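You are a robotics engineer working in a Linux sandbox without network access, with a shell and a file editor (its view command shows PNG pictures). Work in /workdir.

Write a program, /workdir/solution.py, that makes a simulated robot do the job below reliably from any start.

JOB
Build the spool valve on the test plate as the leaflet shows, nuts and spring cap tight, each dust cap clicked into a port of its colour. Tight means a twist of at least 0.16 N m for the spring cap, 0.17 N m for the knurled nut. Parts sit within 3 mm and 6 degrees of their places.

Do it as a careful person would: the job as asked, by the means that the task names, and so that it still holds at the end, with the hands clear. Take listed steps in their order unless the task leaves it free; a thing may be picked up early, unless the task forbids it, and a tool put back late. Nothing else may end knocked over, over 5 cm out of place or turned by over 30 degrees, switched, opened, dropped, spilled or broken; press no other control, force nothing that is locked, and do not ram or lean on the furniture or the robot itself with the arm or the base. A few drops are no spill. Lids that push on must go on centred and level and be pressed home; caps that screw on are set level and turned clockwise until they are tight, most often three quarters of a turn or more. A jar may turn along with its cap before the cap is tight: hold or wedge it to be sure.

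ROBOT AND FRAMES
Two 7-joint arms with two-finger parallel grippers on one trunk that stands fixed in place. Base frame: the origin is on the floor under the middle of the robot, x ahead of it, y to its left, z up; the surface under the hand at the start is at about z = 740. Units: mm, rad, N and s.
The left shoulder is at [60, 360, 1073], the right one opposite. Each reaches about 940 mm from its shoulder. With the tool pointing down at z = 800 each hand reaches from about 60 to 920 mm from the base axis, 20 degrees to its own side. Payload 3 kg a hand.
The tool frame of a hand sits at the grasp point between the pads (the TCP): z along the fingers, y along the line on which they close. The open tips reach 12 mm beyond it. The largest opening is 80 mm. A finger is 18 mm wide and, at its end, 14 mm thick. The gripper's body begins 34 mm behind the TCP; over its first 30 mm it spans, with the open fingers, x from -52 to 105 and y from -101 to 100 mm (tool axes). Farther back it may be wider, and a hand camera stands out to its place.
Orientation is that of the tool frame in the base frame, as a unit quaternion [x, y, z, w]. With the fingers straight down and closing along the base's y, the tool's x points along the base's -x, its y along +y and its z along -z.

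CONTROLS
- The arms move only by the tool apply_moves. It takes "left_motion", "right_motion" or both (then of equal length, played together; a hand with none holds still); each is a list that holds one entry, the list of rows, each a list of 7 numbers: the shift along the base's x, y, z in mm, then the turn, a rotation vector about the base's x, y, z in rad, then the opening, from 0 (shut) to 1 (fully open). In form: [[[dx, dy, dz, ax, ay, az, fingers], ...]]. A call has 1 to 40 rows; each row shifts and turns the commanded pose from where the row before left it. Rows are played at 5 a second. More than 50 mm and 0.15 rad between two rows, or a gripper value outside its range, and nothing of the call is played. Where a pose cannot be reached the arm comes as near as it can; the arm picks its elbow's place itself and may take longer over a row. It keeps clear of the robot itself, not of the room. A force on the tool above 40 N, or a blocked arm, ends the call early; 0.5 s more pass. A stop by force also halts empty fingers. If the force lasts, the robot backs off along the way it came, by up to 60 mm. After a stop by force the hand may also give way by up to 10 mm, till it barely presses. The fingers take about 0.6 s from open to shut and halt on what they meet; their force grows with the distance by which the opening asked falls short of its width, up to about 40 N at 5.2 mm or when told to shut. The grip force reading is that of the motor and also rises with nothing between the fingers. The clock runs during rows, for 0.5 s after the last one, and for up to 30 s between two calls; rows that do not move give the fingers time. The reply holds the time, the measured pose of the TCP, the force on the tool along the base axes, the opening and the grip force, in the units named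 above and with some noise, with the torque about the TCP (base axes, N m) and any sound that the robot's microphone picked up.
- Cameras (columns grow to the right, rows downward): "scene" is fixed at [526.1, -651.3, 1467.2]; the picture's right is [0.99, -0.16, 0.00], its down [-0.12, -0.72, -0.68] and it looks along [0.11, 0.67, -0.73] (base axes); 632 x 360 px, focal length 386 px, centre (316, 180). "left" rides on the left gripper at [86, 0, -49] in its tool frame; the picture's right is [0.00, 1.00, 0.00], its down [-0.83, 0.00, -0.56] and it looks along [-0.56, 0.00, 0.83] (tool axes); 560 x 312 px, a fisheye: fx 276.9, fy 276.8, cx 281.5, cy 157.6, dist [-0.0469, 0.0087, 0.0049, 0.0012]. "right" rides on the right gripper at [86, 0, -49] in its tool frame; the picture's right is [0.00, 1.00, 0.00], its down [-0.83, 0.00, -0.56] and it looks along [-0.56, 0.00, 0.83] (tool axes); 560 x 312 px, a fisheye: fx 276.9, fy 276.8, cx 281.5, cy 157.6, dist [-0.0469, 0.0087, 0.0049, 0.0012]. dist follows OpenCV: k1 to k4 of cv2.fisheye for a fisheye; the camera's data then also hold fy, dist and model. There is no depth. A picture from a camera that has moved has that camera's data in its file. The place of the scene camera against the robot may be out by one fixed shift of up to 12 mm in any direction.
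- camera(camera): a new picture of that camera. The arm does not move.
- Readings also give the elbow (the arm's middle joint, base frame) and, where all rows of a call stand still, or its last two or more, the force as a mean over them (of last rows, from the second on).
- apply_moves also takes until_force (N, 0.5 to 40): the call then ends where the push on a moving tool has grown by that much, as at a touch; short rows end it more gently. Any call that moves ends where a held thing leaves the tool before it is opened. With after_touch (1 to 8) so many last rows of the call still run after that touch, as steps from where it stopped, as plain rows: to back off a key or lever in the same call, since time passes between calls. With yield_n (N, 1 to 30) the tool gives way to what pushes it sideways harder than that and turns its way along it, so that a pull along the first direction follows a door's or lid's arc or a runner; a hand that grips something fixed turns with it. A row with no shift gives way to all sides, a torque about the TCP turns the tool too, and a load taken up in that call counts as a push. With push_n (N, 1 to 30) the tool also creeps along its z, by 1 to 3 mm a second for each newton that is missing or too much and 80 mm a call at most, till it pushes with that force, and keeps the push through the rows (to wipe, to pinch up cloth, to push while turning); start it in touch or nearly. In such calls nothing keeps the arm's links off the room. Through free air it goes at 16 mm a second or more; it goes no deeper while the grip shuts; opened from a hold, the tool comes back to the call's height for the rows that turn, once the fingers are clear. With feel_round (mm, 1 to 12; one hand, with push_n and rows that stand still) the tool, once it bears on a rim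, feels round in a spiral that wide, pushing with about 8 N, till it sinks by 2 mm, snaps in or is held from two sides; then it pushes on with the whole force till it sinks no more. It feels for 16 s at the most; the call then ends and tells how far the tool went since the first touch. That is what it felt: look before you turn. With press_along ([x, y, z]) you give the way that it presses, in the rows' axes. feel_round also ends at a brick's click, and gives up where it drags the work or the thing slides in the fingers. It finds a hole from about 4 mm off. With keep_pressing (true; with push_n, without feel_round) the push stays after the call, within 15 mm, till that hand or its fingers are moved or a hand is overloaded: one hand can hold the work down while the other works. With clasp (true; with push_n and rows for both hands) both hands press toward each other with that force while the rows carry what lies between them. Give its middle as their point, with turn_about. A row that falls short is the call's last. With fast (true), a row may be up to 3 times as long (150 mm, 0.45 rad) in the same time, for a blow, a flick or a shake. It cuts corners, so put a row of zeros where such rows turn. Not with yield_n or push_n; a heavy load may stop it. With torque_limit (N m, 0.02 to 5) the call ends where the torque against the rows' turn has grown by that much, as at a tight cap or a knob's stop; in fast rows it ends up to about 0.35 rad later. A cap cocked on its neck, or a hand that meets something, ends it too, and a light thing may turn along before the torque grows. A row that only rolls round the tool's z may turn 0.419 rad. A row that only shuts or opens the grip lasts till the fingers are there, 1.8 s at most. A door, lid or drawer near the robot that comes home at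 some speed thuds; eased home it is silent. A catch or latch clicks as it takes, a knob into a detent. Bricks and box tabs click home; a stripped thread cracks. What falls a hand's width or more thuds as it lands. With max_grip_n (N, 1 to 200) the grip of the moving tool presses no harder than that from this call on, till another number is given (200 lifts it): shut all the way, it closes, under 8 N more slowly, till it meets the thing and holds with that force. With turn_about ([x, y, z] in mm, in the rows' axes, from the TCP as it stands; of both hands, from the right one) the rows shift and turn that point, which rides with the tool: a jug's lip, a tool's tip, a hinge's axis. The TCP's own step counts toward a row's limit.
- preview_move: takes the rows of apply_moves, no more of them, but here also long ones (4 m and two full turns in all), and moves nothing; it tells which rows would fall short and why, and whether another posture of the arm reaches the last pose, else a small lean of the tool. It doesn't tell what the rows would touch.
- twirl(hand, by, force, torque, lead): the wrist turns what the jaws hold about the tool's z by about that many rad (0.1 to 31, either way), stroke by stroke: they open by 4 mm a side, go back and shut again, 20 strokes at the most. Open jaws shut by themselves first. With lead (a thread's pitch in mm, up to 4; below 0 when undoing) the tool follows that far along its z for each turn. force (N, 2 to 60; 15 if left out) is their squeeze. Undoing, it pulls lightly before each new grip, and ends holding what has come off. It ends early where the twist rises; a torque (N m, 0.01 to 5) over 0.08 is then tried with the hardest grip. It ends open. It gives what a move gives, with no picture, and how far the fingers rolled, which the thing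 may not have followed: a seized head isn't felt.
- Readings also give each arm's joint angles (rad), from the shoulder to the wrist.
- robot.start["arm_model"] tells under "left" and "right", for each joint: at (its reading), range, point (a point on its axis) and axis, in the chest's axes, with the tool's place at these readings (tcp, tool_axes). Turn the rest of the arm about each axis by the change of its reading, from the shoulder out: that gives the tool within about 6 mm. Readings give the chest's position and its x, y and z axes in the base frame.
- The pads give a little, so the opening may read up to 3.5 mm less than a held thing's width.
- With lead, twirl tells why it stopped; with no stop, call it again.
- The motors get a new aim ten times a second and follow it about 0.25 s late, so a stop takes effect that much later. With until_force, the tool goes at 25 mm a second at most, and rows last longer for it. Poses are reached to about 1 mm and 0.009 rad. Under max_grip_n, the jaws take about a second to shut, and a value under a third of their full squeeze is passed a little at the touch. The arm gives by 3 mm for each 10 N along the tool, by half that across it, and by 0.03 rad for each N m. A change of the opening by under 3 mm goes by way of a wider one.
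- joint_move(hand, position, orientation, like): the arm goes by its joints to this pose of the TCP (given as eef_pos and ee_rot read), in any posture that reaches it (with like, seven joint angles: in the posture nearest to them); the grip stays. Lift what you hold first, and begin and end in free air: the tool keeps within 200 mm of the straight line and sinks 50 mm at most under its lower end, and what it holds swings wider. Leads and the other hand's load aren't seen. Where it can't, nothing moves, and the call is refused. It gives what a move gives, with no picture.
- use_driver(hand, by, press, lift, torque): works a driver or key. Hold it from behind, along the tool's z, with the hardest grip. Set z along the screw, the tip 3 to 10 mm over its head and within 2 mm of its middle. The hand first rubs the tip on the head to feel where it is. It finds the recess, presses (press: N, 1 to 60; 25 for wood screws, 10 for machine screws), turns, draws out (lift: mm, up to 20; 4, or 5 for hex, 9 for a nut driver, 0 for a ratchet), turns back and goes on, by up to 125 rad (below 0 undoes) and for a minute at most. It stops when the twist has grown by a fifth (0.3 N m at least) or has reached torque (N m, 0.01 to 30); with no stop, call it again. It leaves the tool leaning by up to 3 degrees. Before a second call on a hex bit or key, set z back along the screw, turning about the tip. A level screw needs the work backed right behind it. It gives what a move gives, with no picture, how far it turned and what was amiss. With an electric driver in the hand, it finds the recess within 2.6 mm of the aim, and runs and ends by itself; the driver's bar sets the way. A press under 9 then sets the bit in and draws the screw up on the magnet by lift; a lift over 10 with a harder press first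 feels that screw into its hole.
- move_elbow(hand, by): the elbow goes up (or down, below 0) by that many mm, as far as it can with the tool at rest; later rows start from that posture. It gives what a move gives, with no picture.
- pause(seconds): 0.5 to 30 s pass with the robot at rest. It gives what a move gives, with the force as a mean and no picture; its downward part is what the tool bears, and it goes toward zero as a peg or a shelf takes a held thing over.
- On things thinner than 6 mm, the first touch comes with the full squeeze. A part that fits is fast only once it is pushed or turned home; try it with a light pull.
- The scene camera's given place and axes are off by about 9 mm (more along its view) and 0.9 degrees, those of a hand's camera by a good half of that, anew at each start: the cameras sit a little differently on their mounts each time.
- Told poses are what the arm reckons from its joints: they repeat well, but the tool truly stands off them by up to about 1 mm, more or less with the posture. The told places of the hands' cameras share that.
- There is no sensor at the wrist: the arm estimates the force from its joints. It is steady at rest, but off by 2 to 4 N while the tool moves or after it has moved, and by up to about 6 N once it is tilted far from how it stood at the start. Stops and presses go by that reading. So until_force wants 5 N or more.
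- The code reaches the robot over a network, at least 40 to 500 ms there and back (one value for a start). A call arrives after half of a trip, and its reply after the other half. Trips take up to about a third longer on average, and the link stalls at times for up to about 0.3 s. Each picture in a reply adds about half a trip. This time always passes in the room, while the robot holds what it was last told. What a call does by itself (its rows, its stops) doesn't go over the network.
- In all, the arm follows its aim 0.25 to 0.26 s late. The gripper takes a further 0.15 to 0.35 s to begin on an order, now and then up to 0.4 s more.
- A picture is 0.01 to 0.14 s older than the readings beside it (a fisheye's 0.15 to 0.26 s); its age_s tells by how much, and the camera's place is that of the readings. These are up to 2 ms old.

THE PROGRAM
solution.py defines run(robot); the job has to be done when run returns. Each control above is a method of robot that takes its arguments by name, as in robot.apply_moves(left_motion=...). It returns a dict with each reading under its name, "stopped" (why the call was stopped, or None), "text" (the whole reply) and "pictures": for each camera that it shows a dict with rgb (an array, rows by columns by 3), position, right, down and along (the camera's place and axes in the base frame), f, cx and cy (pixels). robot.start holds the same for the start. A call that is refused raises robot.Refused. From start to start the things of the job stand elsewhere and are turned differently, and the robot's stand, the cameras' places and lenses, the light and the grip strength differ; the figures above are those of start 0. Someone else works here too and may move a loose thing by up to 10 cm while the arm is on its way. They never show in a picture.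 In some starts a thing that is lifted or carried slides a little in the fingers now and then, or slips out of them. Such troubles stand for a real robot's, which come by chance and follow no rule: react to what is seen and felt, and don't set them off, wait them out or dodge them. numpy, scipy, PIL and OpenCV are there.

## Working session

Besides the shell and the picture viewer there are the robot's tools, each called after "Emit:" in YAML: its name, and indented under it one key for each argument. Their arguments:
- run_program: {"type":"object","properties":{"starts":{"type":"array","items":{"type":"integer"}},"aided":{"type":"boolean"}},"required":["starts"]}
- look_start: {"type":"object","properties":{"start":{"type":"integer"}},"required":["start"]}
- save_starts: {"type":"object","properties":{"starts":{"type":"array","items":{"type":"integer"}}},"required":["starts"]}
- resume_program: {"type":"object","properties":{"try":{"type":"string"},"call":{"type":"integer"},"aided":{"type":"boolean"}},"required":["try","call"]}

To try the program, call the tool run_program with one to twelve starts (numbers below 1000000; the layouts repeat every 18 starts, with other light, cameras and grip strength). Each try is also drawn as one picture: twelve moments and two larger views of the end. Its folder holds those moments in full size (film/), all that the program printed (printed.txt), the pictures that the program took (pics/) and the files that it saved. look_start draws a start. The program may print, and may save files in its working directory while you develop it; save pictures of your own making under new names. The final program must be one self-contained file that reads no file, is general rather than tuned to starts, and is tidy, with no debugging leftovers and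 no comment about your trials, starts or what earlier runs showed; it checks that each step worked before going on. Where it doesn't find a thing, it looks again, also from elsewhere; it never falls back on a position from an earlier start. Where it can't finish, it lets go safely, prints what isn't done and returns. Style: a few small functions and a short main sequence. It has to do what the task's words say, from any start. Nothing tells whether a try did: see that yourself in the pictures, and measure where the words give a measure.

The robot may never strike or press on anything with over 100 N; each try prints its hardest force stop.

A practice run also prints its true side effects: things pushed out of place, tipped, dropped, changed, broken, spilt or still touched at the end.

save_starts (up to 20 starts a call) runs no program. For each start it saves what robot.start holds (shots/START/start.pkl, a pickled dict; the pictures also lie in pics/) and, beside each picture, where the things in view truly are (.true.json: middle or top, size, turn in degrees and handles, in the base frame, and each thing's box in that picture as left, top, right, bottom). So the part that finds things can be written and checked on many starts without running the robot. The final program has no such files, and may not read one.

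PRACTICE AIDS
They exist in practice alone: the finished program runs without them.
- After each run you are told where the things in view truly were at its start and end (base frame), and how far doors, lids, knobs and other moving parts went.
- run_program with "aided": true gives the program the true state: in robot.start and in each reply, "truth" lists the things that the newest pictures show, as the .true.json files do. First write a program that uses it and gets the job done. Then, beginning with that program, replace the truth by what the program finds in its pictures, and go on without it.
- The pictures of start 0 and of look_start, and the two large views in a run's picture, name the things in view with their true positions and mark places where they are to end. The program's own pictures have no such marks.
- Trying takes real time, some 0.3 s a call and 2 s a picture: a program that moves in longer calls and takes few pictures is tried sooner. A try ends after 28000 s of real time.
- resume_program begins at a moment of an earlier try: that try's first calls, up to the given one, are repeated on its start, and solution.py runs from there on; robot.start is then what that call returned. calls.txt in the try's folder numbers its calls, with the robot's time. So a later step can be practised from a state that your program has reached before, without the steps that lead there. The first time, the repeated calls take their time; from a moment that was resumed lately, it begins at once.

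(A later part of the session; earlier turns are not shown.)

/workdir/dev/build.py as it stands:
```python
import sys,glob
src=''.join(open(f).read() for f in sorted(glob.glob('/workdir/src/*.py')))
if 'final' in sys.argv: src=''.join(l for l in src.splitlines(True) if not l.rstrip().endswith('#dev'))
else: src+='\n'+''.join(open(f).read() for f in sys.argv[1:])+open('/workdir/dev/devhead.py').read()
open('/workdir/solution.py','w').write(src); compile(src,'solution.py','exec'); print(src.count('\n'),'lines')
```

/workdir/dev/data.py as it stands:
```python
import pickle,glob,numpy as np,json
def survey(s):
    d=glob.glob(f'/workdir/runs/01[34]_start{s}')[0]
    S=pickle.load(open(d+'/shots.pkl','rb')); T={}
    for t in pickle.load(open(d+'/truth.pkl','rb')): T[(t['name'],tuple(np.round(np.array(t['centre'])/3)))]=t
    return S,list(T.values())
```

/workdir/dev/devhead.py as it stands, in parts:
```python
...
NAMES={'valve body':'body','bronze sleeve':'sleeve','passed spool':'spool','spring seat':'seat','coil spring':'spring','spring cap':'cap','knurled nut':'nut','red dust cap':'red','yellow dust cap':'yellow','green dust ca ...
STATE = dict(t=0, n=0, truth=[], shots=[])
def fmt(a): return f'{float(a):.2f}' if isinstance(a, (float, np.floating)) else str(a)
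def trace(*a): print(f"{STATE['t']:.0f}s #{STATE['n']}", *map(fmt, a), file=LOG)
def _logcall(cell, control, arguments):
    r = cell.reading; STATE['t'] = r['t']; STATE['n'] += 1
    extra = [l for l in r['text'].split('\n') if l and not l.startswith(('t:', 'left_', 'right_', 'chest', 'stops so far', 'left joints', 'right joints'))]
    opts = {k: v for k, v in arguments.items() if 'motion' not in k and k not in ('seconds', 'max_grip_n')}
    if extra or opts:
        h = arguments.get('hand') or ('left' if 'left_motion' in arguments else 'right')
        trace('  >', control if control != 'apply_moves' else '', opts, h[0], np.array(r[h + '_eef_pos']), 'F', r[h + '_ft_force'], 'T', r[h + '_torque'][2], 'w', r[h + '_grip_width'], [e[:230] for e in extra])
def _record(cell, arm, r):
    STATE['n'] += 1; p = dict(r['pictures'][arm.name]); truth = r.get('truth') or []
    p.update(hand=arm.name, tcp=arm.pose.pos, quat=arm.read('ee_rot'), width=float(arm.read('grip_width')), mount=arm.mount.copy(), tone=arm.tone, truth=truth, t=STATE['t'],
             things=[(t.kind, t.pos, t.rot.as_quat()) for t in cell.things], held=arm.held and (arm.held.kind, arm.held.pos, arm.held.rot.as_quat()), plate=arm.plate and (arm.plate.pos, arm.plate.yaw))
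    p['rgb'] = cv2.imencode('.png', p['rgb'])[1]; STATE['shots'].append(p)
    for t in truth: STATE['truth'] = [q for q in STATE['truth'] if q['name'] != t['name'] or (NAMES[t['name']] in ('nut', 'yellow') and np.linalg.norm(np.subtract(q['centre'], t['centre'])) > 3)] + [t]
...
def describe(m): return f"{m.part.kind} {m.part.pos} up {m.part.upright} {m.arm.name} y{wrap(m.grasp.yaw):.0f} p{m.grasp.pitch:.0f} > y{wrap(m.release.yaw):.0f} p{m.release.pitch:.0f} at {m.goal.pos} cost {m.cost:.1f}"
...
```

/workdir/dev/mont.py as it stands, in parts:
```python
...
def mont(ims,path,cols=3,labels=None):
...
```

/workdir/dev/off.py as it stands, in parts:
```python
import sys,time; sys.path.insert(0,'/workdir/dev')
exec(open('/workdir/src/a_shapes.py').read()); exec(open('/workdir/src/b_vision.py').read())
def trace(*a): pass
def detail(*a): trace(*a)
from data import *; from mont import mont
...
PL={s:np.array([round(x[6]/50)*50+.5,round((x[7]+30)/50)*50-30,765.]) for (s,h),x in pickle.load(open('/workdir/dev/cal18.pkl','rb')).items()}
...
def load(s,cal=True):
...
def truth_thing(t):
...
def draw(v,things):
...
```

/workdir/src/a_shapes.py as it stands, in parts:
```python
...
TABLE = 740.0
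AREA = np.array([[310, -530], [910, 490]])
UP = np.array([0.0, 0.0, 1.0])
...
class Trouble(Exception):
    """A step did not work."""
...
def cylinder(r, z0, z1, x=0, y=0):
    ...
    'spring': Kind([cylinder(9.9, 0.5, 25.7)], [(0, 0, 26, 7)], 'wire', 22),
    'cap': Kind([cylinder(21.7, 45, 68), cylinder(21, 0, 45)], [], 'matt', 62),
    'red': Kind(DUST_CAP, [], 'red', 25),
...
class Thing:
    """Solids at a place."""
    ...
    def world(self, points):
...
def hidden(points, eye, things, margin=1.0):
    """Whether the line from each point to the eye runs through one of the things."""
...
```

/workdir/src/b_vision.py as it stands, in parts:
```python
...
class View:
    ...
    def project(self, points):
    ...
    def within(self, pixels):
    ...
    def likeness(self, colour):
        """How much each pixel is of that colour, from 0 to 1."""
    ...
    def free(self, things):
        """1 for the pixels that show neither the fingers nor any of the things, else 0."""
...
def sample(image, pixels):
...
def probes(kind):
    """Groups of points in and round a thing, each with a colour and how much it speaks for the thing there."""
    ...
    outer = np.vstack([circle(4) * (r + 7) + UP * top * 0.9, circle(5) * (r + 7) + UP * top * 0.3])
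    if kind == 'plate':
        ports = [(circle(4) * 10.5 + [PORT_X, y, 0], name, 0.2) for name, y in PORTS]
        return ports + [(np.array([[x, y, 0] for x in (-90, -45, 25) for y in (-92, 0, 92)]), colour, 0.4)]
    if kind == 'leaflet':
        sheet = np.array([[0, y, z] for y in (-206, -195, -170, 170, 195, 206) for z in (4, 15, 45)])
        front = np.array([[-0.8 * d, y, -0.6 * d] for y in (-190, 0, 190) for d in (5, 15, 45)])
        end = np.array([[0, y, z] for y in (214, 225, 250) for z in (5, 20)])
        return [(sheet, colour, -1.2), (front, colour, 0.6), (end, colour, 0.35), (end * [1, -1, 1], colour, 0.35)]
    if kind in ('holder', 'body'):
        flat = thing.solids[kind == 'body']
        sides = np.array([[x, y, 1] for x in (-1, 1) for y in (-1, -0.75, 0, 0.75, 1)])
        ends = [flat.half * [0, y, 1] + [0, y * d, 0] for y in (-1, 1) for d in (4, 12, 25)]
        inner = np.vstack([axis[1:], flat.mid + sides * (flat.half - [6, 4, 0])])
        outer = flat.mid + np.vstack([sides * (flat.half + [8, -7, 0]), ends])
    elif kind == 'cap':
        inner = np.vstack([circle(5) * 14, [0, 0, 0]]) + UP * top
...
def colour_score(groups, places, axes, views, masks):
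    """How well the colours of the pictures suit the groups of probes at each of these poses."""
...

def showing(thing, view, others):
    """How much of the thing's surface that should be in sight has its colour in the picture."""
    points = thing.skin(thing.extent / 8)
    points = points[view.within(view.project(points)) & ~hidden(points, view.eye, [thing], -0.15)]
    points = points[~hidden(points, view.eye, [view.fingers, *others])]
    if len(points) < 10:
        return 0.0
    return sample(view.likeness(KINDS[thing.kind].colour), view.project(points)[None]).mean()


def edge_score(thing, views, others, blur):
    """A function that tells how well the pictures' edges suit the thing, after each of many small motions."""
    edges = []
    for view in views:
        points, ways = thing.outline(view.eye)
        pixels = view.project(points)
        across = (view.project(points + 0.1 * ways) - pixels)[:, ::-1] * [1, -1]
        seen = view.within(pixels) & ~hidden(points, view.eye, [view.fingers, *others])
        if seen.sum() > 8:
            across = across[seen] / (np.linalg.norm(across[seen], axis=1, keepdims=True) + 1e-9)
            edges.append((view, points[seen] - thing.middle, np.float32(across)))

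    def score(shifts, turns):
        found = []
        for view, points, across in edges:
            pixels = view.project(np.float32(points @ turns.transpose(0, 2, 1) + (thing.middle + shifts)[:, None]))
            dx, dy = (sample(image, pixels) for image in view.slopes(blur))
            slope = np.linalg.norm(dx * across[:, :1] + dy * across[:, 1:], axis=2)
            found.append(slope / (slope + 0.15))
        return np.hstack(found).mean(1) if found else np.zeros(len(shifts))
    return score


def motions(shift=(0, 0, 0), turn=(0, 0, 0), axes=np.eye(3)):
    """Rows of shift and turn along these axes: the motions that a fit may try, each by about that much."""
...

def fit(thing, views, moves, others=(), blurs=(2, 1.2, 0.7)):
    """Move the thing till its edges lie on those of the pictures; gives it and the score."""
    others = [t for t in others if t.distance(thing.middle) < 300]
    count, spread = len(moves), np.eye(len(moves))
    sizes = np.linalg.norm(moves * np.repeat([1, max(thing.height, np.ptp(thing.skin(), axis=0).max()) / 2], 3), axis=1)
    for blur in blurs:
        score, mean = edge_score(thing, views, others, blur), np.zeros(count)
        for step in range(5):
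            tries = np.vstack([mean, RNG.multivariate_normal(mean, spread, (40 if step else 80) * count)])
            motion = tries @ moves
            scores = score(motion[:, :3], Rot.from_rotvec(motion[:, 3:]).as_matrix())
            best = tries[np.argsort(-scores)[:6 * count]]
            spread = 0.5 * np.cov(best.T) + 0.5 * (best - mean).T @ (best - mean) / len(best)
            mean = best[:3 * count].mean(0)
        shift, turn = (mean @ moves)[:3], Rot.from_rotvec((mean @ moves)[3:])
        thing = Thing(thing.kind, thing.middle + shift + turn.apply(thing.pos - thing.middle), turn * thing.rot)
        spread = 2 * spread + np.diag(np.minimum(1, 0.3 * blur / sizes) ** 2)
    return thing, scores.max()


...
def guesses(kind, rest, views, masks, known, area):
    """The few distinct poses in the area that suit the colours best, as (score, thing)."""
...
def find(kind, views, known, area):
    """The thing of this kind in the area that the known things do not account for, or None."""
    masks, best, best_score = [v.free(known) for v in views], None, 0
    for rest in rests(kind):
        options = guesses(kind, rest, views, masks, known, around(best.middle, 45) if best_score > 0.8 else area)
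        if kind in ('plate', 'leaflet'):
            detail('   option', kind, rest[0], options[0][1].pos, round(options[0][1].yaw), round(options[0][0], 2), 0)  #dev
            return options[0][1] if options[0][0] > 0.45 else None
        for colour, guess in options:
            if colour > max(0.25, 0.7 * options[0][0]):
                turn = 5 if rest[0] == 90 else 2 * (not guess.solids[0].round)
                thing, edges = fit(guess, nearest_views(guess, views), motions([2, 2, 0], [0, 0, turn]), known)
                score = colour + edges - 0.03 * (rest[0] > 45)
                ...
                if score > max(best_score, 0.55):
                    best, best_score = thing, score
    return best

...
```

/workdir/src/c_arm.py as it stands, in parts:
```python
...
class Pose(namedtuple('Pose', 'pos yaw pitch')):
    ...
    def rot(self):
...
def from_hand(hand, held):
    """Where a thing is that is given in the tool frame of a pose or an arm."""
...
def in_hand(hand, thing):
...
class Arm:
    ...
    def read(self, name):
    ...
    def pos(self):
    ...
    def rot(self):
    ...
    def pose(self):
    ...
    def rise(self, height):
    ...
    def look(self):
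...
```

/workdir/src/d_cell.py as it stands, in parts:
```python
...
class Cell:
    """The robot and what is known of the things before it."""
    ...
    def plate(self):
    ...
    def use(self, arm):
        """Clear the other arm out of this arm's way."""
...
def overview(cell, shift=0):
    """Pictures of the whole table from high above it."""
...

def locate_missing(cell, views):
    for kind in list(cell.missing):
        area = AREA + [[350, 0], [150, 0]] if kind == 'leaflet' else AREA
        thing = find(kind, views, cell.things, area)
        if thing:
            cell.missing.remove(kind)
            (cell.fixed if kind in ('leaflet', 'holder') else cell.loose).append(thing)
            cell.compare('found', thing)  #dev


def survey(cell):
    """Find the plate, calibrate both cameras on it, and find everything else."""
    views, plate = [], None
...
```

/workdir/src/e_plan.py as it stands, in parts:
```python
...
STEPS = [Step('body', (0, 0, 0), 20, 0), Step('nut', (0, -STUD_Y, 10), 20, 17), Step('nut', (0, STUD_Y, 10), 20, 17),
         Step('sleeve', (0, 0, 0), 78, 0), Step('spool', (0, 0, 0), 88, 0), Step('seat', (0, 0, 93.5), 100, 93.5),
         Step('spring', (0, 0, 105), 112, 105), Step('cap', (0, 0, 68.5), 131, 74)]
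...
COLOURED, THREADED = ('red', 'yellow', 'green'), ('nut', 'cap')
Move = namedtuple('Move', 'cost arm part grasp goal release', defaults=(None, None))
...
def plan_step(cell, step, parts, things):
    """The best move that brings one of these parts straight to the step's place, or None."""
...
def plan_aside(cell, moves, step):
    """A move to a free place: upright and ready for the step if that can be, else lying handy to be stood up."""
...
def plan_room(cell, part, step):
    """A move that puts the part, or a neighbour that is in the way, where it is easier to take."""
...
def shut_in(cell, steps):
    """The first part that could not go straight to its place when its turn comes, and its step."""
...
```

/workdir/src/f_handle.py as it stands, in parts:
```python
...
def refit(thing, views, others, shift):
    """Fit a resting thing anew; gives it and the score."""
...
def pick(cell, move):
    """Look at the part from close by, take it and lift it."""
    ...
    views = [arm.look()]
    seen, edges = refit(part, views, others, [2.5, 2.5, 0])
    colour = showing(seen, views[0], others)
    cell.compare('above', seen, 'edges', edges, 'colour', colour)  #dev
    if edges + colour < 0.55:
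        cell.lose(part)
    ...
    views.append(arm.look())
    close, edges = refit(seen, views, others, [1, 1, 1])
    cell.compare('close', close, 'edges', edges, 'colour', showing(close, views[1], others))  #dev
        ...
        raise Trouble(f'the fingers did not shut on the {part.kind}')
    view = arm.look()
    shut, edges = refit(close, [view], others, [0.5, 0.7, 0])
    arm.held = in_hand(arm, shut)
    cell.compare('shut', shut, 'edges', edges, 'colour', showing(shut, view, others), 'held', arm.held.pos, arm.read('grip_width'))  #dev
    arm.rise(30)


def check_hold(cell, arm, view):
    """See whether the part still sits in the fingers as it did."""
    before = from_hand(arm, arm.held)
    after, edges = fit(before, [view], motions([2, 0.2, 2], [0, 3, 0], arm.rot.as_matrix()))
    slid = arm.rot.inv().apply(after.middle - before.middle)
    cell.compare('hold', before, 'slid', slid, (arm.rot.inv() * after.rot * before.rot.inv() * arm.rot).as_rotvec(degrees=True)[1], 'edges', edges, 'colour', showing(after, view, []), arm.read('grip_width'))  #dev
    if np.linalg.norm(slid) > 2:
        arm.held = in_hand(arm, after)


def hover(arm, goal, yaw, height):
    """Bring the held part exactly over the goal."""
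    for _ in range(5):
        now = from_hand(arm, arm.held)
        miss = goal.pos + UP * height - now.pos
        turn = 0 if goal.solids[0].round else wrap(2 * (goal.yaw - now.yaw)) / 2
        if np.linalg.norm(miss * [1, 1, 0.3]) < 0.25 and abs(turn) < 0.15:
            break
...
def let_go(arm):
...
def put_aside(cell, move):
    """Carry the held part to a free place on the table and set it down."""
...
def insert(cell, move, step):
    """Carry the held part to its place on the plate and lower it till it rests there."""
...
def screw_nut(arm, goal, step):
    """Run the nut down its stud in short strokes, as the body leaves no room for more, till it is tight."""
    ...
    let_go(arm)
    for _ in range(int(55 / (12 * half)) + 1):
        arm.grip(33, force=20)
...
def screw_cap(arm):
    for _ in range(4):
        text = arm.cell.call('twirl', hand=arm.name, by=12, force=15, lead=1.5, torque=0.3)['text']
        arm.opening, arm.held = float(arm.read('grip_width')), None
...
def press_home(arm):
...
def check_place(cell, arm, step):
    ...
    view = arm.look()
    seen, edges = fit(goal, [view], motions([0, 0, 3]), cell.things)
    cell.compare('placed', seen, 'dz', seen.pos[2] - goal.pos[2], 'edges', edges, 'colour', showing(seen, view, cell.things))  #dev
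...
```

View /workdir/dev/sh.png

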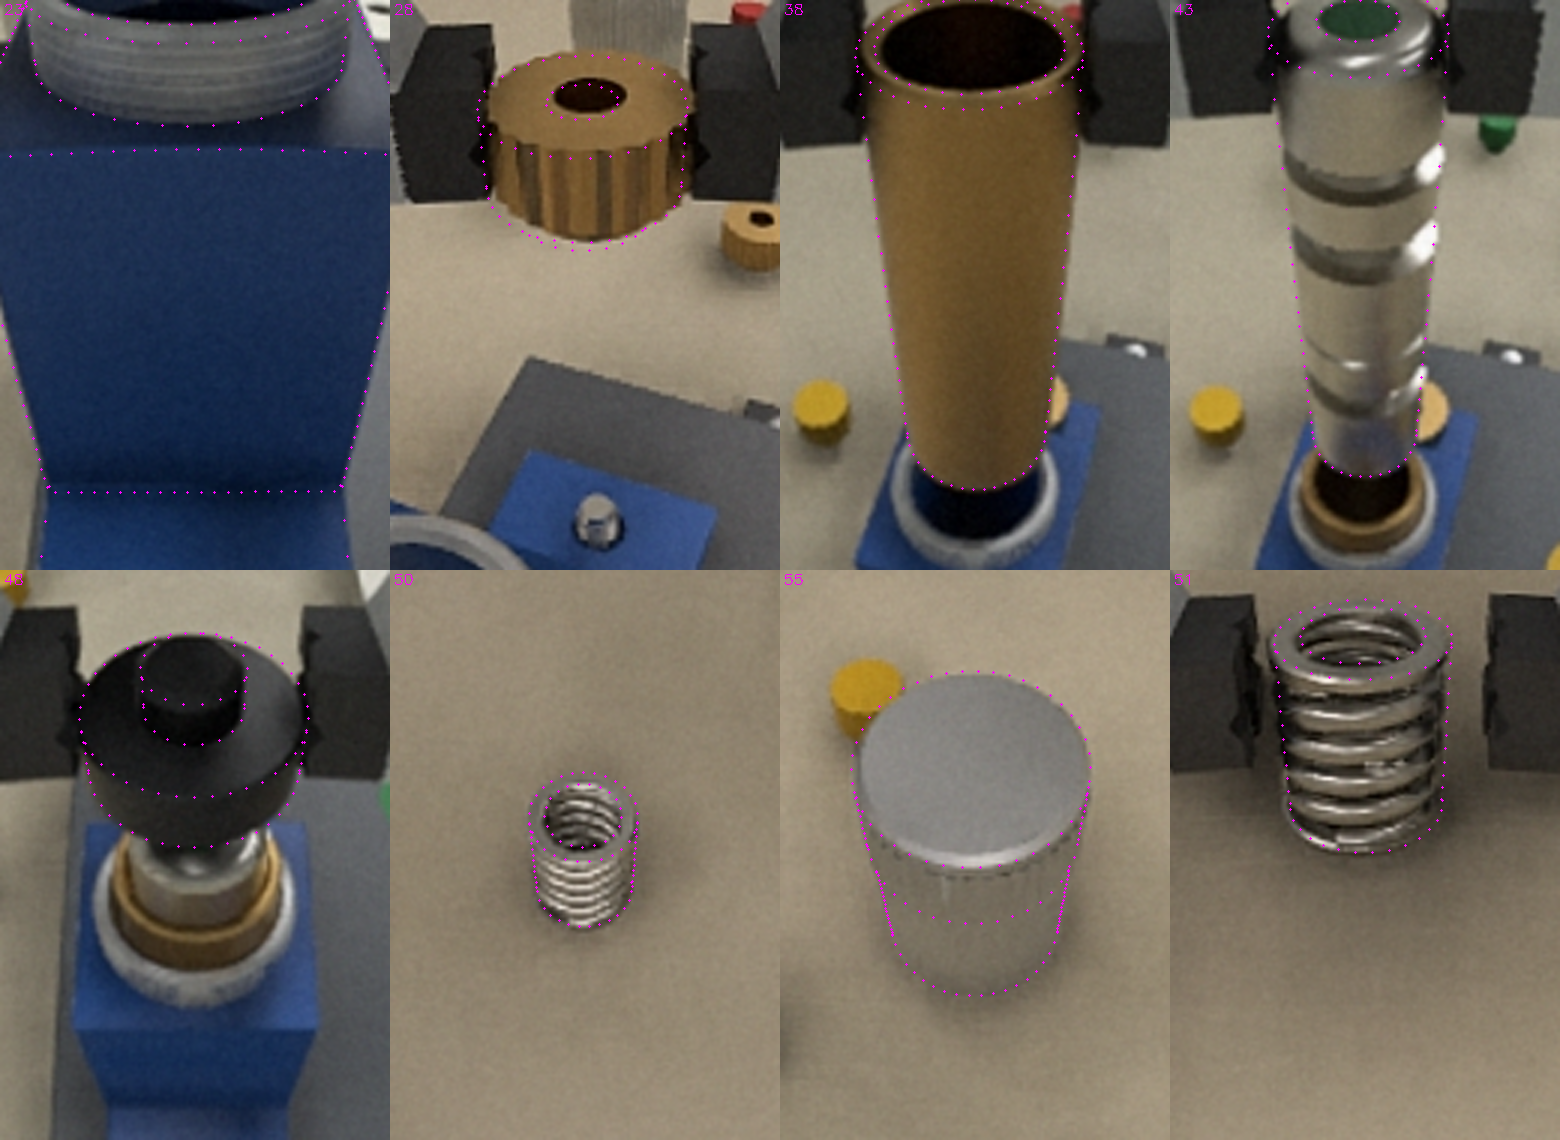

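```bash
cd /workdir && python3 - <<'E'
p='src/a_shapes.py'; s=open(p).read()
s=s.replace("[cylinder(21.7, 45, 68), cylinder(21, 0, 45)]","[cylinder(21.5, 0, 68)]")
open(p,'w').write(s)
p='src/b_vision.py'; s=open(p).read()
s=s.replace("count, spread = len(moves), np.eye(len(moves))","count, spread, gone = len(moves), np.eye(len(moves)), 0")
s=s.replace("best = tries[np.argsort(-scores)[:6 * count]]","best = tries[np.argsort(0.004 * ((gone + tries) ** 2).sum(1) - scores)[:6 * count]]")
s=s.replace("        spread = 2 * spread + np.diag(np.minimum(1, 0.3 * blur / sizes) ** 2)","        gone, spread = gone + mean, 2 * spread + np.diag(np.minimum(1, 0.3 * blur / sizes) ** 2)")
old=s[s.index("def showing"):s.index("def edge_score")]
s=s.replace(old,'''def showing(thing, view, others):
    """How much the picture has the thing's colours where it should be in sight, from 0 to 1."""
    alike, total = 0, 0.01
    for points, colour, weight in probes(thing.kind):
        points = thing.world(points)
        points = points[view.within(view.project(points)) & ~hidden(points, view.eye, [view.fingers, *others])]
        if weight > 0 and len(points):
            alike, total = alike + weight * sample(view.likeness(colour), view.project(points)[None]).mean(), total + weight
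    return alike / total


''')
open(p,'w').write(s)
p='src/f_handle.py'; s=open(p).read()
s=s.replace('''    seen, edges = refit(part, views, others, [2.5, 2.5, 0])''','''    expected = Thing(part.kind, part.pos + UP * (arm.plate.pos[2] - 25 - TABLE), part.rot)
    seen, edges = refit(expected, views, others, [2, 2, 0])''')
s=s.replace("if edges + colour < 0.55:","if edges + colour < 0.65:")
s=s.replace("refit(seen, views, others, [1, 1, 1])","refit(seen, views, others, [0.7, 0.7, 0.5])")
old=s[s.index("    view = arm.look()\n    shut"):s.index("def hover")]
s=s.replace(old,'''    view = arm.look()
    cell.compare('shut', from_hand(arm, arm.held), 'held', arm.held.pos, arm.read('grip_width'), arm.read('finger_force'))  #dev
    arm.rise(30)
    view = arm.look()  #dev
    cell.compare('lifted', from_hand(arm, arm.held))  #dev


def check_hold(cell, arm, view):
    """See whether the part still sits in the fingers as it did."""
    before = from_hand(arm, arm.held)
    after, edges = fit(before, [view], motions([0, 0.5, 0], [0, 0, 0.3 * (before.kind == 'body')], arm.rot.as_matrix()))
    arm.held = in_hand(arm, after)
    cell.compare('hold', after, 'held', arm.held.pos, 'edges', edges, 'colour', showing(after, view, []), arm.read('grip_width'), arm.read('finger_force'))  #dev


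''')
s=s.replace("for _ in range(5):\n        now","for _ in range(4):\n        now").replace("< 0.25 and abs(turn) < 0.15","< 0.4 and abs(turn) < 0.2")
s=s.replace('''    for _ in range(int(55 / (12 * half)) + 1):''','''    if QUICK: return  #dev
    for _ in range(int(55 / (12 * half)) + 1):''')
s=s.replace("fit(goal, [view], motions([0, 0, 3]), cell.things)","fit(goal, [view], motions([0, 0, 2]), cell.things)")
open(p,'w').write(s)
p='src/d_cell.py'; s=open(p).read()
s=s.replace('''    locate_missing(cell, views)
    if cell.missing:
        cell.use(None)
        locate_missing(cell, views + overview(cell, 60))
''','''    locate_missing(cell, views)


def search(cell):
    """Look over the table again, and then from elsewhere, for whatever is missing."""
    views = []
    for shift in (0, 60):
        if cell.missing:
            cell.use(None)
            views += overview(cell, shift)
            locate_missing(cell, views)
''')
open(p,'w').write(s)
E
cat > src/g_job.py <<'E'


# ---------------------------------------------------------------- the job

def set_aside(cell, part, step):
    move = plan_room(cell, part, step)
    trace('ASIDE', describe(move))  #dev
    pick(cell, move)
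    put_aside(cell, move)


def empty_hand(cell, arm, step):
    """Set down what the hand still holds; what it has lost is missing."""
    part = from_hand(arm, arm.held)
    if abs(arm.read('grip_width') - part.width + 0.7) > 3:
        cell.missing.append(part.kind)
        let_go(arm)
        return
    move = plan_aside(cell, [Move(0, arm, part, arm.pose)], step)
    if not move:
        raise Trouble(f'there is no room for the {part.kind}')
    put_aside(cell, move)


def assemble(cell, step):
    for arm in cell.arms:
        if arm.held:
            empty_hand(cell, arm, step)
    search(cell)
    for _ in range(10):
        awkward = shut_in(cell, STEPS[STEPS.index(step):]) if cell.changed else None
        if not awkward:
            break
        set_aside(cell, *awkward)
    cell.changed = False
    move = plan_step(cell, step, cell.loose, cell.things)
    if not move:
        cell.changed = True
        raise Trouble(f'no {step.kind} can be brought to its place')
    trace('STEP', describe(move))  #dev
    pick(cell, move)
    goal = insert(cell, move, step)
    if step.kind == 'nut':
        screw_nut(move.arm, goal, step)
    elif step.kind == 'cap':
        screw_cap(move.arm)
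    elif step.kind in COLOURED:
        press_home(move.arm)
    else:
        let_go(move.arm)
    check_place(cell, move.arm, step)


def run(robot):
    cell = Cell(robot)
    cell.changed = True
    survey(cell)
    for step in STEPS:
        for attempt in range(3):
            try:
                assemble(cell, step)
                break
            except Trouble as trouble:
                cell.changed = True
                trace('TROUBLE', trouble)  #dev
                for arm in cell.arms: arm.look()  #dev
        else:
            print(step.kind, 'not done')
            return
    cell.use(None)
E
python3 - <<'E'
p='/workdir/dev/devhead.py'; s=open(p).read()
s=s.replace('''print(f"{STATE['t']:.0f}s #{STATE['n']}"''','''print(f"{STATE['t']:.0f}s/{time.time()-T0:.0f}/{time.process_time():.0f} #{STATE['n']}"''').replace("STATE = dict","T0 = time.time(); QUICK = False\nSTATE = dict")
s=s.replace("[e[:230] for e in extra]","[e.split('; the commanded')[0].replace('the force on the tool changed by as much as was asked','FORCE')[:260] for e in extra]")
s=s.replace("    if extra or opts:","    if extra or (opts and opts != {'until_force': 7}):")
s=s.replace("arm.pose.pos","arm.pos")
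open(p,'w').write(s)
p='/workdir/dev/build.py'; s=open(p).read()
s=s.replace("for f in sys.argv[1:])+open('/workdir/dev/devhead.py').read()","for f in sys.argv[1:] if f!='quick')+open('/workdir/dev/devhead.py').read()+('QUICK=True\\n' if 'quick' in sys.argv else '')")
open(p,'w').write(s)
E
python3 dev/build.py quick; OMP_NUM_THREADS=1 python3 dev/o3.py
```

```text
1210 lines
0: leaf36 0.96+0.00 3; spri 0.60+0.42/(90)0.55+0.31 0; 15s
1: leaf36 1.00+0.00 2; spri 0.57+0.43/(90)0.46+0.26 2; 13s
2: leaf36 1.01+0.00 1; spri 0.51+0.38/(90)0.46+0.24 1; 15s
3: leaf36 0.94+0.00 5!!!; body 0.57+0.34/(0)0.52+0.26 15!!!; spri 0.49+0.42/(0)0.40+0.34 2; 15s
4: leaf36 0.95+0.00 2; spri 0.67+0.39/(90)0.51+0.27 1; 15s
5: leaf36 1.02+0.00 3; spri 0.60+0.41/(90)0.53+0.36 1; 15s
6: leaf36 1.01+0.00/(36)1.01+0.00 236!!!; body NONE!!!; slee 0.54+0.23/(0)0.54+0.23 22!!!; red 0.76+0.49/(90)0.68+0.48 2; yellow NONE!!!; spri 0.70+0.42/(90)0.57+0.29 1; 12s
7: leaf36 1.02+0.00 2; spri 0.65+0.42/(90)0.50+0.29 0; 14s
8: leaf36 1.01+0.00 2; spri 0.65+0.42/(90)0.47+0.28 1; 13s
9: leaf36 1.07+0.00 1; spri 0.63+0.43/(90)0.50+0.28 1; 13s
10: leaf36 0.96+0.00 3; spri 0.67+0.37/(90)0.59+0.27 2; 14s
11: leaf36 1.06+0.00 3; body 0.57+0.33/(0)0.53+0.26 17!!!; spri 0.68+0.39/(90)0.51+0.25 2; 13s
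12: leaf36 1.00+0.00 2; spri 0.52+0.41/(90)0.45+0.28 1; 15s
13: leaf36 0.99+0.00 5; yell 0.81+0.57/(180)0.78+0.57 1; spri 0.57+0.38/(90)0.46+0.28 1; 15s
14: leaf36 1.03+0.00 1; spri 0.61+0.33/(90)0.54+0.29 3; 14s
15: leaf36 0.89+0.00 4; spri 0.57+0.41/(90)0.48+0.29 3; 16s
16: leaf36 1.00+0.00 2; spri 0.70+0.39/(90)0.57+0.28 1; 15s
17: leaf36 1.05+0.00 2; spri 0.66+0.38/(90)0.56+0.28 0; 15s
```

```bash
cd /workdir && python3 - <<'E'
p='src/b_vision.py'; s=open(p).read()
s=s.replace('''def fit(thing, views, moves, others=(), blurs=(2, 1.2, 0.7)):
    """Move the thing till its edges lie on those of the pictures; gives it and the score."""''','''def fit(thing, views, moves, others=(), stay=0.004):
    """Move the thing till its edges lie on those of the pictures, at a cost for going far; gives it and the score."""''')
s=s.replace("for blur in blurs:","for blur in (2, 1.2, 0.7):").replace("np.argsort(0.004 *","np.argsort(stay *").replace("[0, 0, turn]), known)","[0, 0, turn]), known, 0)")
open(p,'w').write(s)
E
cat > dev/tmp.py <<'E'
exec(open('/workdir/dev/off.py').read())
V,T=load(6); L=[truth_thing(t) for t in T if t['name']=='leaflet'][0]; K=[Thing('plate',PL[6])]
masks=[v.free(K) for v in V]; print(L.pos,L.yaw)
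for i in range(3):
    G=guesses('leaflet',(36,1),V,masks,K,AREA+[[350,0],[150,0]]); print([(round(s,2),t.pos,round(t.yaw)) for s,t in G[:3]])
    if i==0 or np.linalg.norm(G[0][1].pos-L.pos)>50: B=G[0][1]
for t in (L,B): print([round(float(colour_score([g],t.pos[None],t.axes[None],V,masks)[0]),2) for g in probes('leaflet')])
mont([draw(v,[B]) for v in V[:12]],'/workdir/dev/sh.png',3)
E
OMP_NUM_THREADS=1 python3 dev/tmp.py
```

```text
[870.56  39.63 741.  ] 1.9999999999999996
[(np.float64(1.01), array([661.9 , 172.77, 741.  ]), -19), (np.float64(0.89), array([706.3 ,  86.21, 741.  ]), -1), (np.float64(0.89), array([705.84,  86.94, 741.  ]), -1)]
[(np.float64(0.95), array([874.33,  36.77, 741.  ]), 2), (np.float64(0.95), array([872.87,  38.55, 741.  ]), 2), (np.float64(0.84), array([746.26, 113.35, 741.  ]), -45)]
[(np.float64(1.01), array([661.82, 173.18, 741.  ]), -18), (np.float64(0.95), array([874.22,  35.49, 741.  ]), 2), (np.float64(0.86), array([779.79, -34.67, 741.  ]), 45)]
[-0.22, 0.51, 0.29, 0.29]
[-0.13, 0.56, 0.26, 0.33]
```

View /workdir/dev/sh.png

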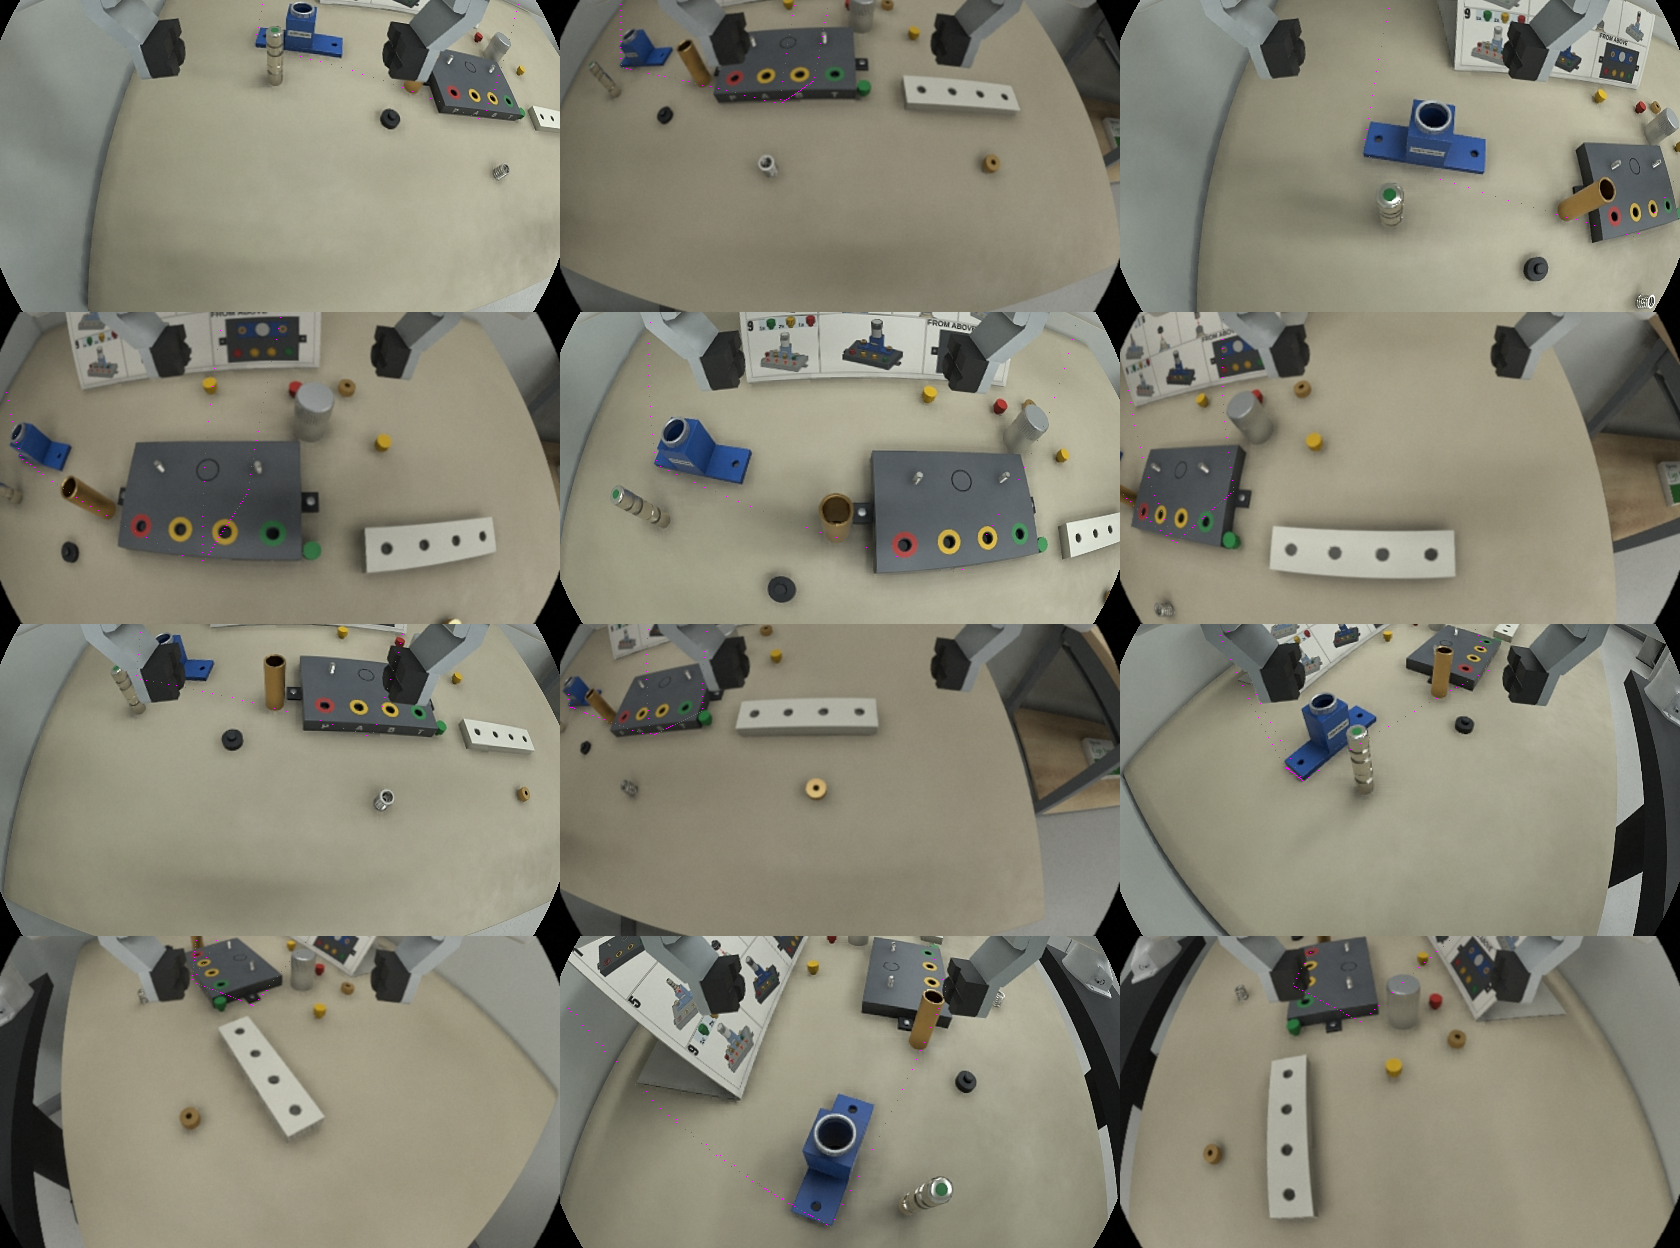

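```bash
cd /workdir && python3 - <<'E'
p='src/b_vision.py'; s=open(p).read()
s=s.replace("""        return [(sheet, colour, -1.2), (front, colour, 0.6), (end, colour, 0.35), (end * [1, -1, 1], colour, 0.35)]""","""        middle = np.array([[0, y, z] for y in (-120, -40, 40, 120) for z in (10, 40, 80)])
        return [(sheet, colour, -1.2), (middle, colour, -0.7), (front, colour, 0.7), (end, colour, 0.35), (end * [1, -1, 1], colour, 0.35)]""")
open(p,'w').write(s)
E
sed -i 's/^def detail(\*a): trace(\*a)/def detail(*a): trace(*a)/' dev/off.py; OMP_NUM_THREADS=1 python3 dev/o3.py | cut -c1-150; python3 dev/build.py quick
```

```text
0: leaf36 1.02+0.00 3; spri 0.60+0.42/(90)0.54+0.31 0; 15s
1: leaf36 1.07+0.00 2; spri 0.58+0.43/(90)0.45+0.29 2; 14s
2: leaf36 1.08+0.00 3; spri 0.50+0.38/(90)0.48+0.30 1; 15s
3: leaf36 1.00+0.00 6!!!; spri 0.50+0.42/(90)0.42+0.30 2; 16s
4: leaf36 1.00+0.00 3; spri 0.67+0.39/(90)0.51+0.28 2; 14s
5: leaf36 1.08+0.00 4; spri 0.60+0.42/(90)0.54+0.37 1; 14s
6: leaf36 1.00+0.00 5; spri 0.68+0.42/(90)0.57+0.30 1; 15s
7: leaf36 1.08+0.00 3; spri 0.59+0.43/(90)0.50+0.30 0; 15s
8: leaf36 1.06+0.00 3; spri 0.67+0.42/(90)0.50+0.29 1; 15s
9: leaf36 1.15+0.00 1; spri 0.64+0.43/(90)0.48+0.29 1; 14s
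10: leaf36 1.01+0.00 4; spri 0.67+0.37/(90)0.59+0.29 2; 13s
11: leaf36 1.14+0.00 3; spri 0.66+0.39/(90)0.49+0.27 2; 13s
12: leaf36 1.05+0.00 2; yell 0.79+0.68/(90)0.79+0.59 1; spri 0.53+0.41/(90)0.49+0.30 1; 14s
13: leaf36 1.04+0.00 4; yell180 0.79+0.57/(0)0.75+0.57 2; spri 0.57+0.38/(90)0.47+0.32 2; 13s
14: leaf36 1.10+0.00 1; spri 0.63+0.34/(90)0.50+0.30 3; 13s
15: leaf36 0.93+0.00 4; spri 0.56+0.45/(90)0.49+0.30 1; 14s
16: leaf36 1.07+0.00 3; spri 0.69+0.40/(90)0.57+0.30 1; 13s
17: leaf36 1.12+0.00 3; spri 0.66+0.38/(90)0.56+0.28 2; 13s
1211 lines
```

Emit:
run_program:
  starts: [1,2,3,4,5,6,7,10,11,12,14,15]
  aided: true

```text
start 1: the simulator could not run this start; take another

start 2: the program ran to its end; ended at 972 s after 535 calls; force stops 1, the hardest at 40 N; side effects: none; picture: runs/017_start2/film.png
truly, at the start (base frame, mm): valve body middle [685.0, 189.0, 779.0], turned -43.0 degrees; bronze sleeve middle [770.0, 35.0, 784.0], turned 6.0 degrees; passed spool middle [445.0, 274.0, 790.0], turned -114.0 degrees; spring seat middle [538.0, -131.0, 750.0], turned -31.0 degrees; coil spring middle [654.0, 320.0, 753.0], turned -125.0 degrees; spring cap middle [721.0, -195.0, 775.0], turned -6.0 degrees; knurled nut middle [401.0, -95.0, 748.0], turned 42.0 degrees; knurled nut middle [414.0, -300.0, 748.0], turned 71.0 degrees; red dust cap middle [643.0, -391.0, 751.0], turned -15.0 degrees; yellow dust cap middle [666.0, -147.0, 751.0], turned -139.0 degrees; yellow dust cap middle [483.0, -82.0, 751.0], turned -87.0 degrees; green dust cap middle [508.0, -247.0, 751.0], turned 140.0 degrees; plug holder middle [561.0, -305.0, 750.0], turned -90.0 degrees
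truly, at the end (base frame, mm): valve body middle [651.0, -30.0, 804.0], turned -89.0 degrees; bronze sleeve middle [651.0, -30.0, 809.0], turned -13.0 degrees; spring seat middle [651.0, -31.0, 868.0], turned 29.0 degrees; coil spring middle [650.0, -31.0, 883.0], turned -147.0 degrees; spring cap middle [651.0, -30.0, 868.0], turned 10.0 degrees; knurled nut middle [651.0, -88.0, 790.0], turned 26.0 degrees; knurled nut middle [651.0, 28.0, 790.0], turned 82.0 degrees; red dust cap middle [581.0, 45.0, 767.0], turned 30.0 degrees; yellow dust cap middle [581.0, -55.0, 767.0], turned -169.0 degrees; yellow dust cap middle [581.0, -5.0, 767.0], turned -42.0 degrees; green dust cap middle [581.0, -105.0, 767.0], turned -145.0 degrees; plug holder middle [561.0, -305.0, 750.0], turned -90.0 degrees

start 3: the simulator could not run this start; take another

start 4: the simulator could not run this start; take another

start 5: the simulator could not run this start; take another

start 6: the program ran to its end; ended at 896 s after 489 calls; force stops 0; side effects: none; picture: runs/017_start6/film.png
truly, at the start (base frame, mm): valve body middle [737.0, 297.0, 779.0], turned 81.0 degrees; bronze sleeve middle [652.0, 115.0, 784.0], turned 71.0 degrees; passed spool middle [651.0, 337.0, 790.0], turned -93.0 degrees; spring seat middle [584.0, 172.0, 750.0], turned 85.0 degrees; coil spring middle [495.0, -23.0, 753.0], turned 27.0 degrees; spring cap middle [772.0, -150.0, 775.0], turned -10.0 degrees; knurled nut middle [836.0, -207.0, 748.0], turned -35.0 degrees; knurled nut middle [498.0, -324.0, 748.0], turned 85.0 degrees; red dust cap middle [825.0, -133.0, 751.0], turned -8.0 degrees; yellow dust cap middle [834.0, -13.0, 751.0], turned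 73.0 degrees; yellow dust cap middle [744.0, -243.0, 751.0], turned -10.0 degrees; green dust cap middle [613.0, -146.0, 751.0], turned -44.0 degrees; plug holder middle [611.0, -305.0, 750.0], turned -90.0 degrees
truly, at the end (base frame, mm): valve body middle [701.0, -30.0, 804.0], turned 91.0 degrees; spring cap middle [701.0, -30.0, 868.0], turned 5.0 degrees; knurled nut middle [701.0, -88.0, 790.0], turned 43.0 degrees; knurled nut middle [701.0, 28.0, 790.0], turned 102.0 degrees; red dust cap middle [631.0, 45.0, 767.0], turned -53.0 degrees; yellow dust cap middle [631.0, -55.0, 767.0], turned 171.0 degrees; yellow dust cap middle [631.0, -5.0, 767.0], turned 62.0 degrees; green dust cap middle [631.0, -105.0, 767.0], turned -74.0 degrees; plug holder middle [611.0, -305.0, 750.0], turned -90.0 degrees

start 7: the simulator could not run this start; take another

start 10: the program ran to its end; ended at 972 s after 581 calls; force stops 0; side effects: none; picture: runs/017_start10/film.png
truly, at the start (base frame, mm): valve body middle [797.0, 244.0, 779.0], turned 172.0 degrees; bronze sleeve middle [616.0, 326.0, 784.0], turned 106.0 degrees; passed spool middle [552.0, 266.0, 790.0], turned -111.0 degrees; spring seat middle [599.0, 175.0, 750.0], turned -99.0 degrees; coil spring middle [801.0, 343.0, 753.0], turned 126.0 degrees; spring cap middle [761.0, 126.0, 775.0], turned 128.0 degrees; knurled nut middle [424.0, -191.0, 748.0], turned -66.0 degrees; knurled nut middle [475.0, -114.0, 748.0], turned -16.0 degrees; red dust cap middle [741.0, -195.0, 751.0], turned 179.0 degrees; yellow dust cap middle [719.0, -158.0, 751.0], turned 82.0 degrees; yellow dust cap middle [755.0, -132.0, 751.0], turned 9.0 degrees; green dust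 cap middle [557.0, 25.0, 751.0], turned 155.0 degrees; plug holder middle [611.0, -255.0, 750.0], turned -90.0 degrees
truly, at the end (base frame, mm): valve body middle [701.0, 20.0, 804.0], turned 90.0 degrees; spring cap middle [701.0, 20.0, 868.0], turned 137.0 degrees; knurled nut middle [701.0, 78.0, 790.0], turned -68.0 degrees; knurled nut middle [701.0, -38.0, 790.0], turned -35.0 degrees; red dust cap middle [631.0, 95.0, 767.0], turned 172.0 degrees; yellow dust cap middle [631.0, 45.0, 767.0], turned 156.0 degrees; yellow dust cap middle [631.0, -5.0, 767.0], turned -6.0 degrees; green dust cap middle [631.0, -55.0, 767.0], turned -161.0 degrees; plug holder middle [611.0, -255.0, 750.0], turned -90.0 degrees

start 11: the simulator could not run this start; take another

start 12: the program ran to its end; ended at 877 s after 505 calls; force stops 0; side effects: none; picture: runs/017_start12/film.png
truly, at the start (base frame, mm): valve body middle [735.0, 199.0, 779.0], turned 121.0 degrees; bronze sleeve middle [794.0, 6.0, 784.0], turned 21.0 degrees; passed spool middle [633.0, 294.0, 790.0], turned -121.0 degrees; spring seat middle [519.0, -193.0, 750.0], turned -44.0 degrees; coil spring middle [425.0, 192.0, 753.0], turned -135.0 degrees; spring cap middle [751.0, -283.0, 775.0], turned 152.0 degrees; knurled nut middle [570.0, -91.0, 748.0], turned 14.0 degrees; knurled nut middle [800.0, -44.0, 748.0], turned 177.0 degrees; red dust cap middle [659.0, -414.0, 751.0], turned -108.0 degrees; yellow dust cap middle [669.0, -195.0, 760.0], turned -156.0 degrees; yellow dust cap middle [564.0, -473.0, 751.0], turned -86.0 degrees; green dust cap middle [824.0, -148.0, 751.0], turned 173.0 degrees; plug holder middle [611.0, -355.0, 750.0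], turned -90.0 degrees
truly, at the end (base frame, mm): valve body middle [701.0, -80.0, 804.0], turned 90.0 degrees; bronze sleeve middle [701.0, -80.0, 809.0], turned 83.0 degrees; spring seat middle [701.0, -80.0, 868.0], turned -36.0 degrees; coil spring middle [701.0, -81.0, 883.0], turned -143.0 degrees; spring cap middle [701.0, -80.0, 868.0], turned 179.0 degrees; knurled nut middle [701.0, -22.0, 790.0], turned 80.0 degrees; knurled nut middle [701.0, -138.0, 790.0], turned 20.0 degrees; red dust cap middle [631.0, -5.0, 767.0], turned -14.0 degrees; yellow dust cap middle [631.0, -105.0, 767.0], turned 175.0 degrees; yellow dust cap middle [631.0, -55.0, 767.0], turned -4.0 degrees; green dust cap middle [631.0, -155.0, 767.0], turned -127.0 degrees; plug holder middle [611.0, -355.0, 750.0], turned -90.0 degrees

start 14: the program ran to its end; ended at 852 s after 523 calls; force stops 0; side effects: none; picture: runs/017_start14/film.png
truly, at the start (base frame, mm): valve body middle [734.0, 106.0, 779.0], turned -177.0 degrees; bronze sleeve middle [747.0, 33.0, 784.0], turned 158.0 degrees; passed spool middle [562.0, 153.0, 790.0], turned -109.0 degrees; spring seat middle [630.0, 179.0, 750.0], turned 6.0 degrees; coil spring middle [414.0, 25.0, 753.0], turned 137.0 degrees; spring cap middle [694.0, -247.0, 775.0], turned 18.0 degrees; knurled nut middle [484.0, -382.0, 748.0], turned -48.0 degrees; knurled nut middle [528.0, -169.0, 748.0], turned -52.0 degrees; red dust cap middle [672.0, -332.0, 751.0], turned -7.0 degrees; yellow dust cap middle [760.0, -135.0, 751.0], turned 89.0 degrees; yellow dust cap middle [569.0, -410.0, 751.0], turned 35.0 degrees; green dust cap middle [545.0, -223.0, 751.0], turned 69.0 degrees; plug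 holder middle [580.0, -328.0, 750.0], turned -73.0 degrees
truly, at the end (base frame, mm): valve body middle [651.0, -80.0, 804.0], turned -89.0 degrees; bronze sleeve middle [651.0, -80.0, 809.0], turned 153.0 degrees; spring seat middle [650.0, -80.0, 868.0], turned -9.0 degrees; coil spring middle [650.0, -80.0, 883.0], turned 123.0 degrees; spring cap middle [651.0, -80.0, 868.0], turned 42.0 degrees; knurled nut middle [651.0, -138.0, 790.0], turned 148.0 degrees; knurled nut middle [651.0, -22.0, 790.0], turned 7.0 degrees; red dust cap middle [581.0, -5.0, 767.0], turned 37.0 degrees; yellow dust cap middle [581.0, -55.0, 767.0], turned 2.0 degrees; yellow dust cap middle [581.0, -105.0, 767.0], turned 170.0 degrees; green dust cap middle [581.0, -155.0, 767.0], turned 54.0 degrees; plug holder middle [580.0, -328.0, 750.0], turned -73.0 degrees

start 15: the program ran to its end; ended at 1037 s after 498 calls; force stops 0; side effects: none; picture: runs/017_start15/film.png
truly, at the start (base frame, mm): valve body middle [854.0, -3.0, 779.0], turned -54.0 degrees; bronze sleeve middle [560.0, 143.0, 784.0], turned 58.0 degrees; passed spool middle [691.0, 135.0, 790.0], turned -105.0 degrees; spring seat middle [824.0, 175.0, 750.0], turned 129.0 degrees; coil spring middle [642.0, 71.0, 753.0], turned 10.0 degrees; spring cap middle [855.0, -279.0, 775.0], turned 8.0 degrees; knurled nut middle [598.0, -337.0, 748.0], turned 177.0 degrees; knurled nut middle [662.0, -215.0, 748.0], turned -136.0 degrees; red dust cap middle [685.0, -262.0, 751.0], turned 26.0 degrees; yellow dust cap middle [845.0, -156.0, 751.0], turned 121.0 degrees; yellow dust cap middle [576.0, -282.0, 751.0], turned 44.0 degrees; green dust cap middle [640.0, -40.0,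 751.0], turned 39.0 degrees; plug holder middle [715.0, -378.0, 750.0], turned -91.0 degrees
truly, at the end (base frame, mm): valve body middle [751.0, -80.0, 804.0], turned -89.0 degrees; bronze sleeve middle [751.0, -80.0, 809.0], turned 28.0 degrees; passed spool middle [751.0, -80.0, 815.0], turned -97.0 degrees; spring seat middle [750.0, -80.0, 868.0], turned 129.0 degrees; spring cap middle [751.0, -80.0, 868.0], turned 47.0 degrees; knurled nut middle [751.0, -138.0, 790.0], turned -6.0 degrees; knurled nut middle [751.0, -22.0, 790.0], turned -158.0 degrees; red dust cap middle [681.0, -5.0, 767.0], turned 3.0 degrees; yellow dust cap middle [681.0, -105.0, 767.0], turned 98.0 degrees; yellow dust cap middle [681.0, -55.0, 767.0], turned 112.0 degrees; green dust cap middle [681.0, -155.0, 767.0], turned 98.0 degrees; plug holder middle [715.0, -378.0, 750.0], turned -91.0 degrees
```

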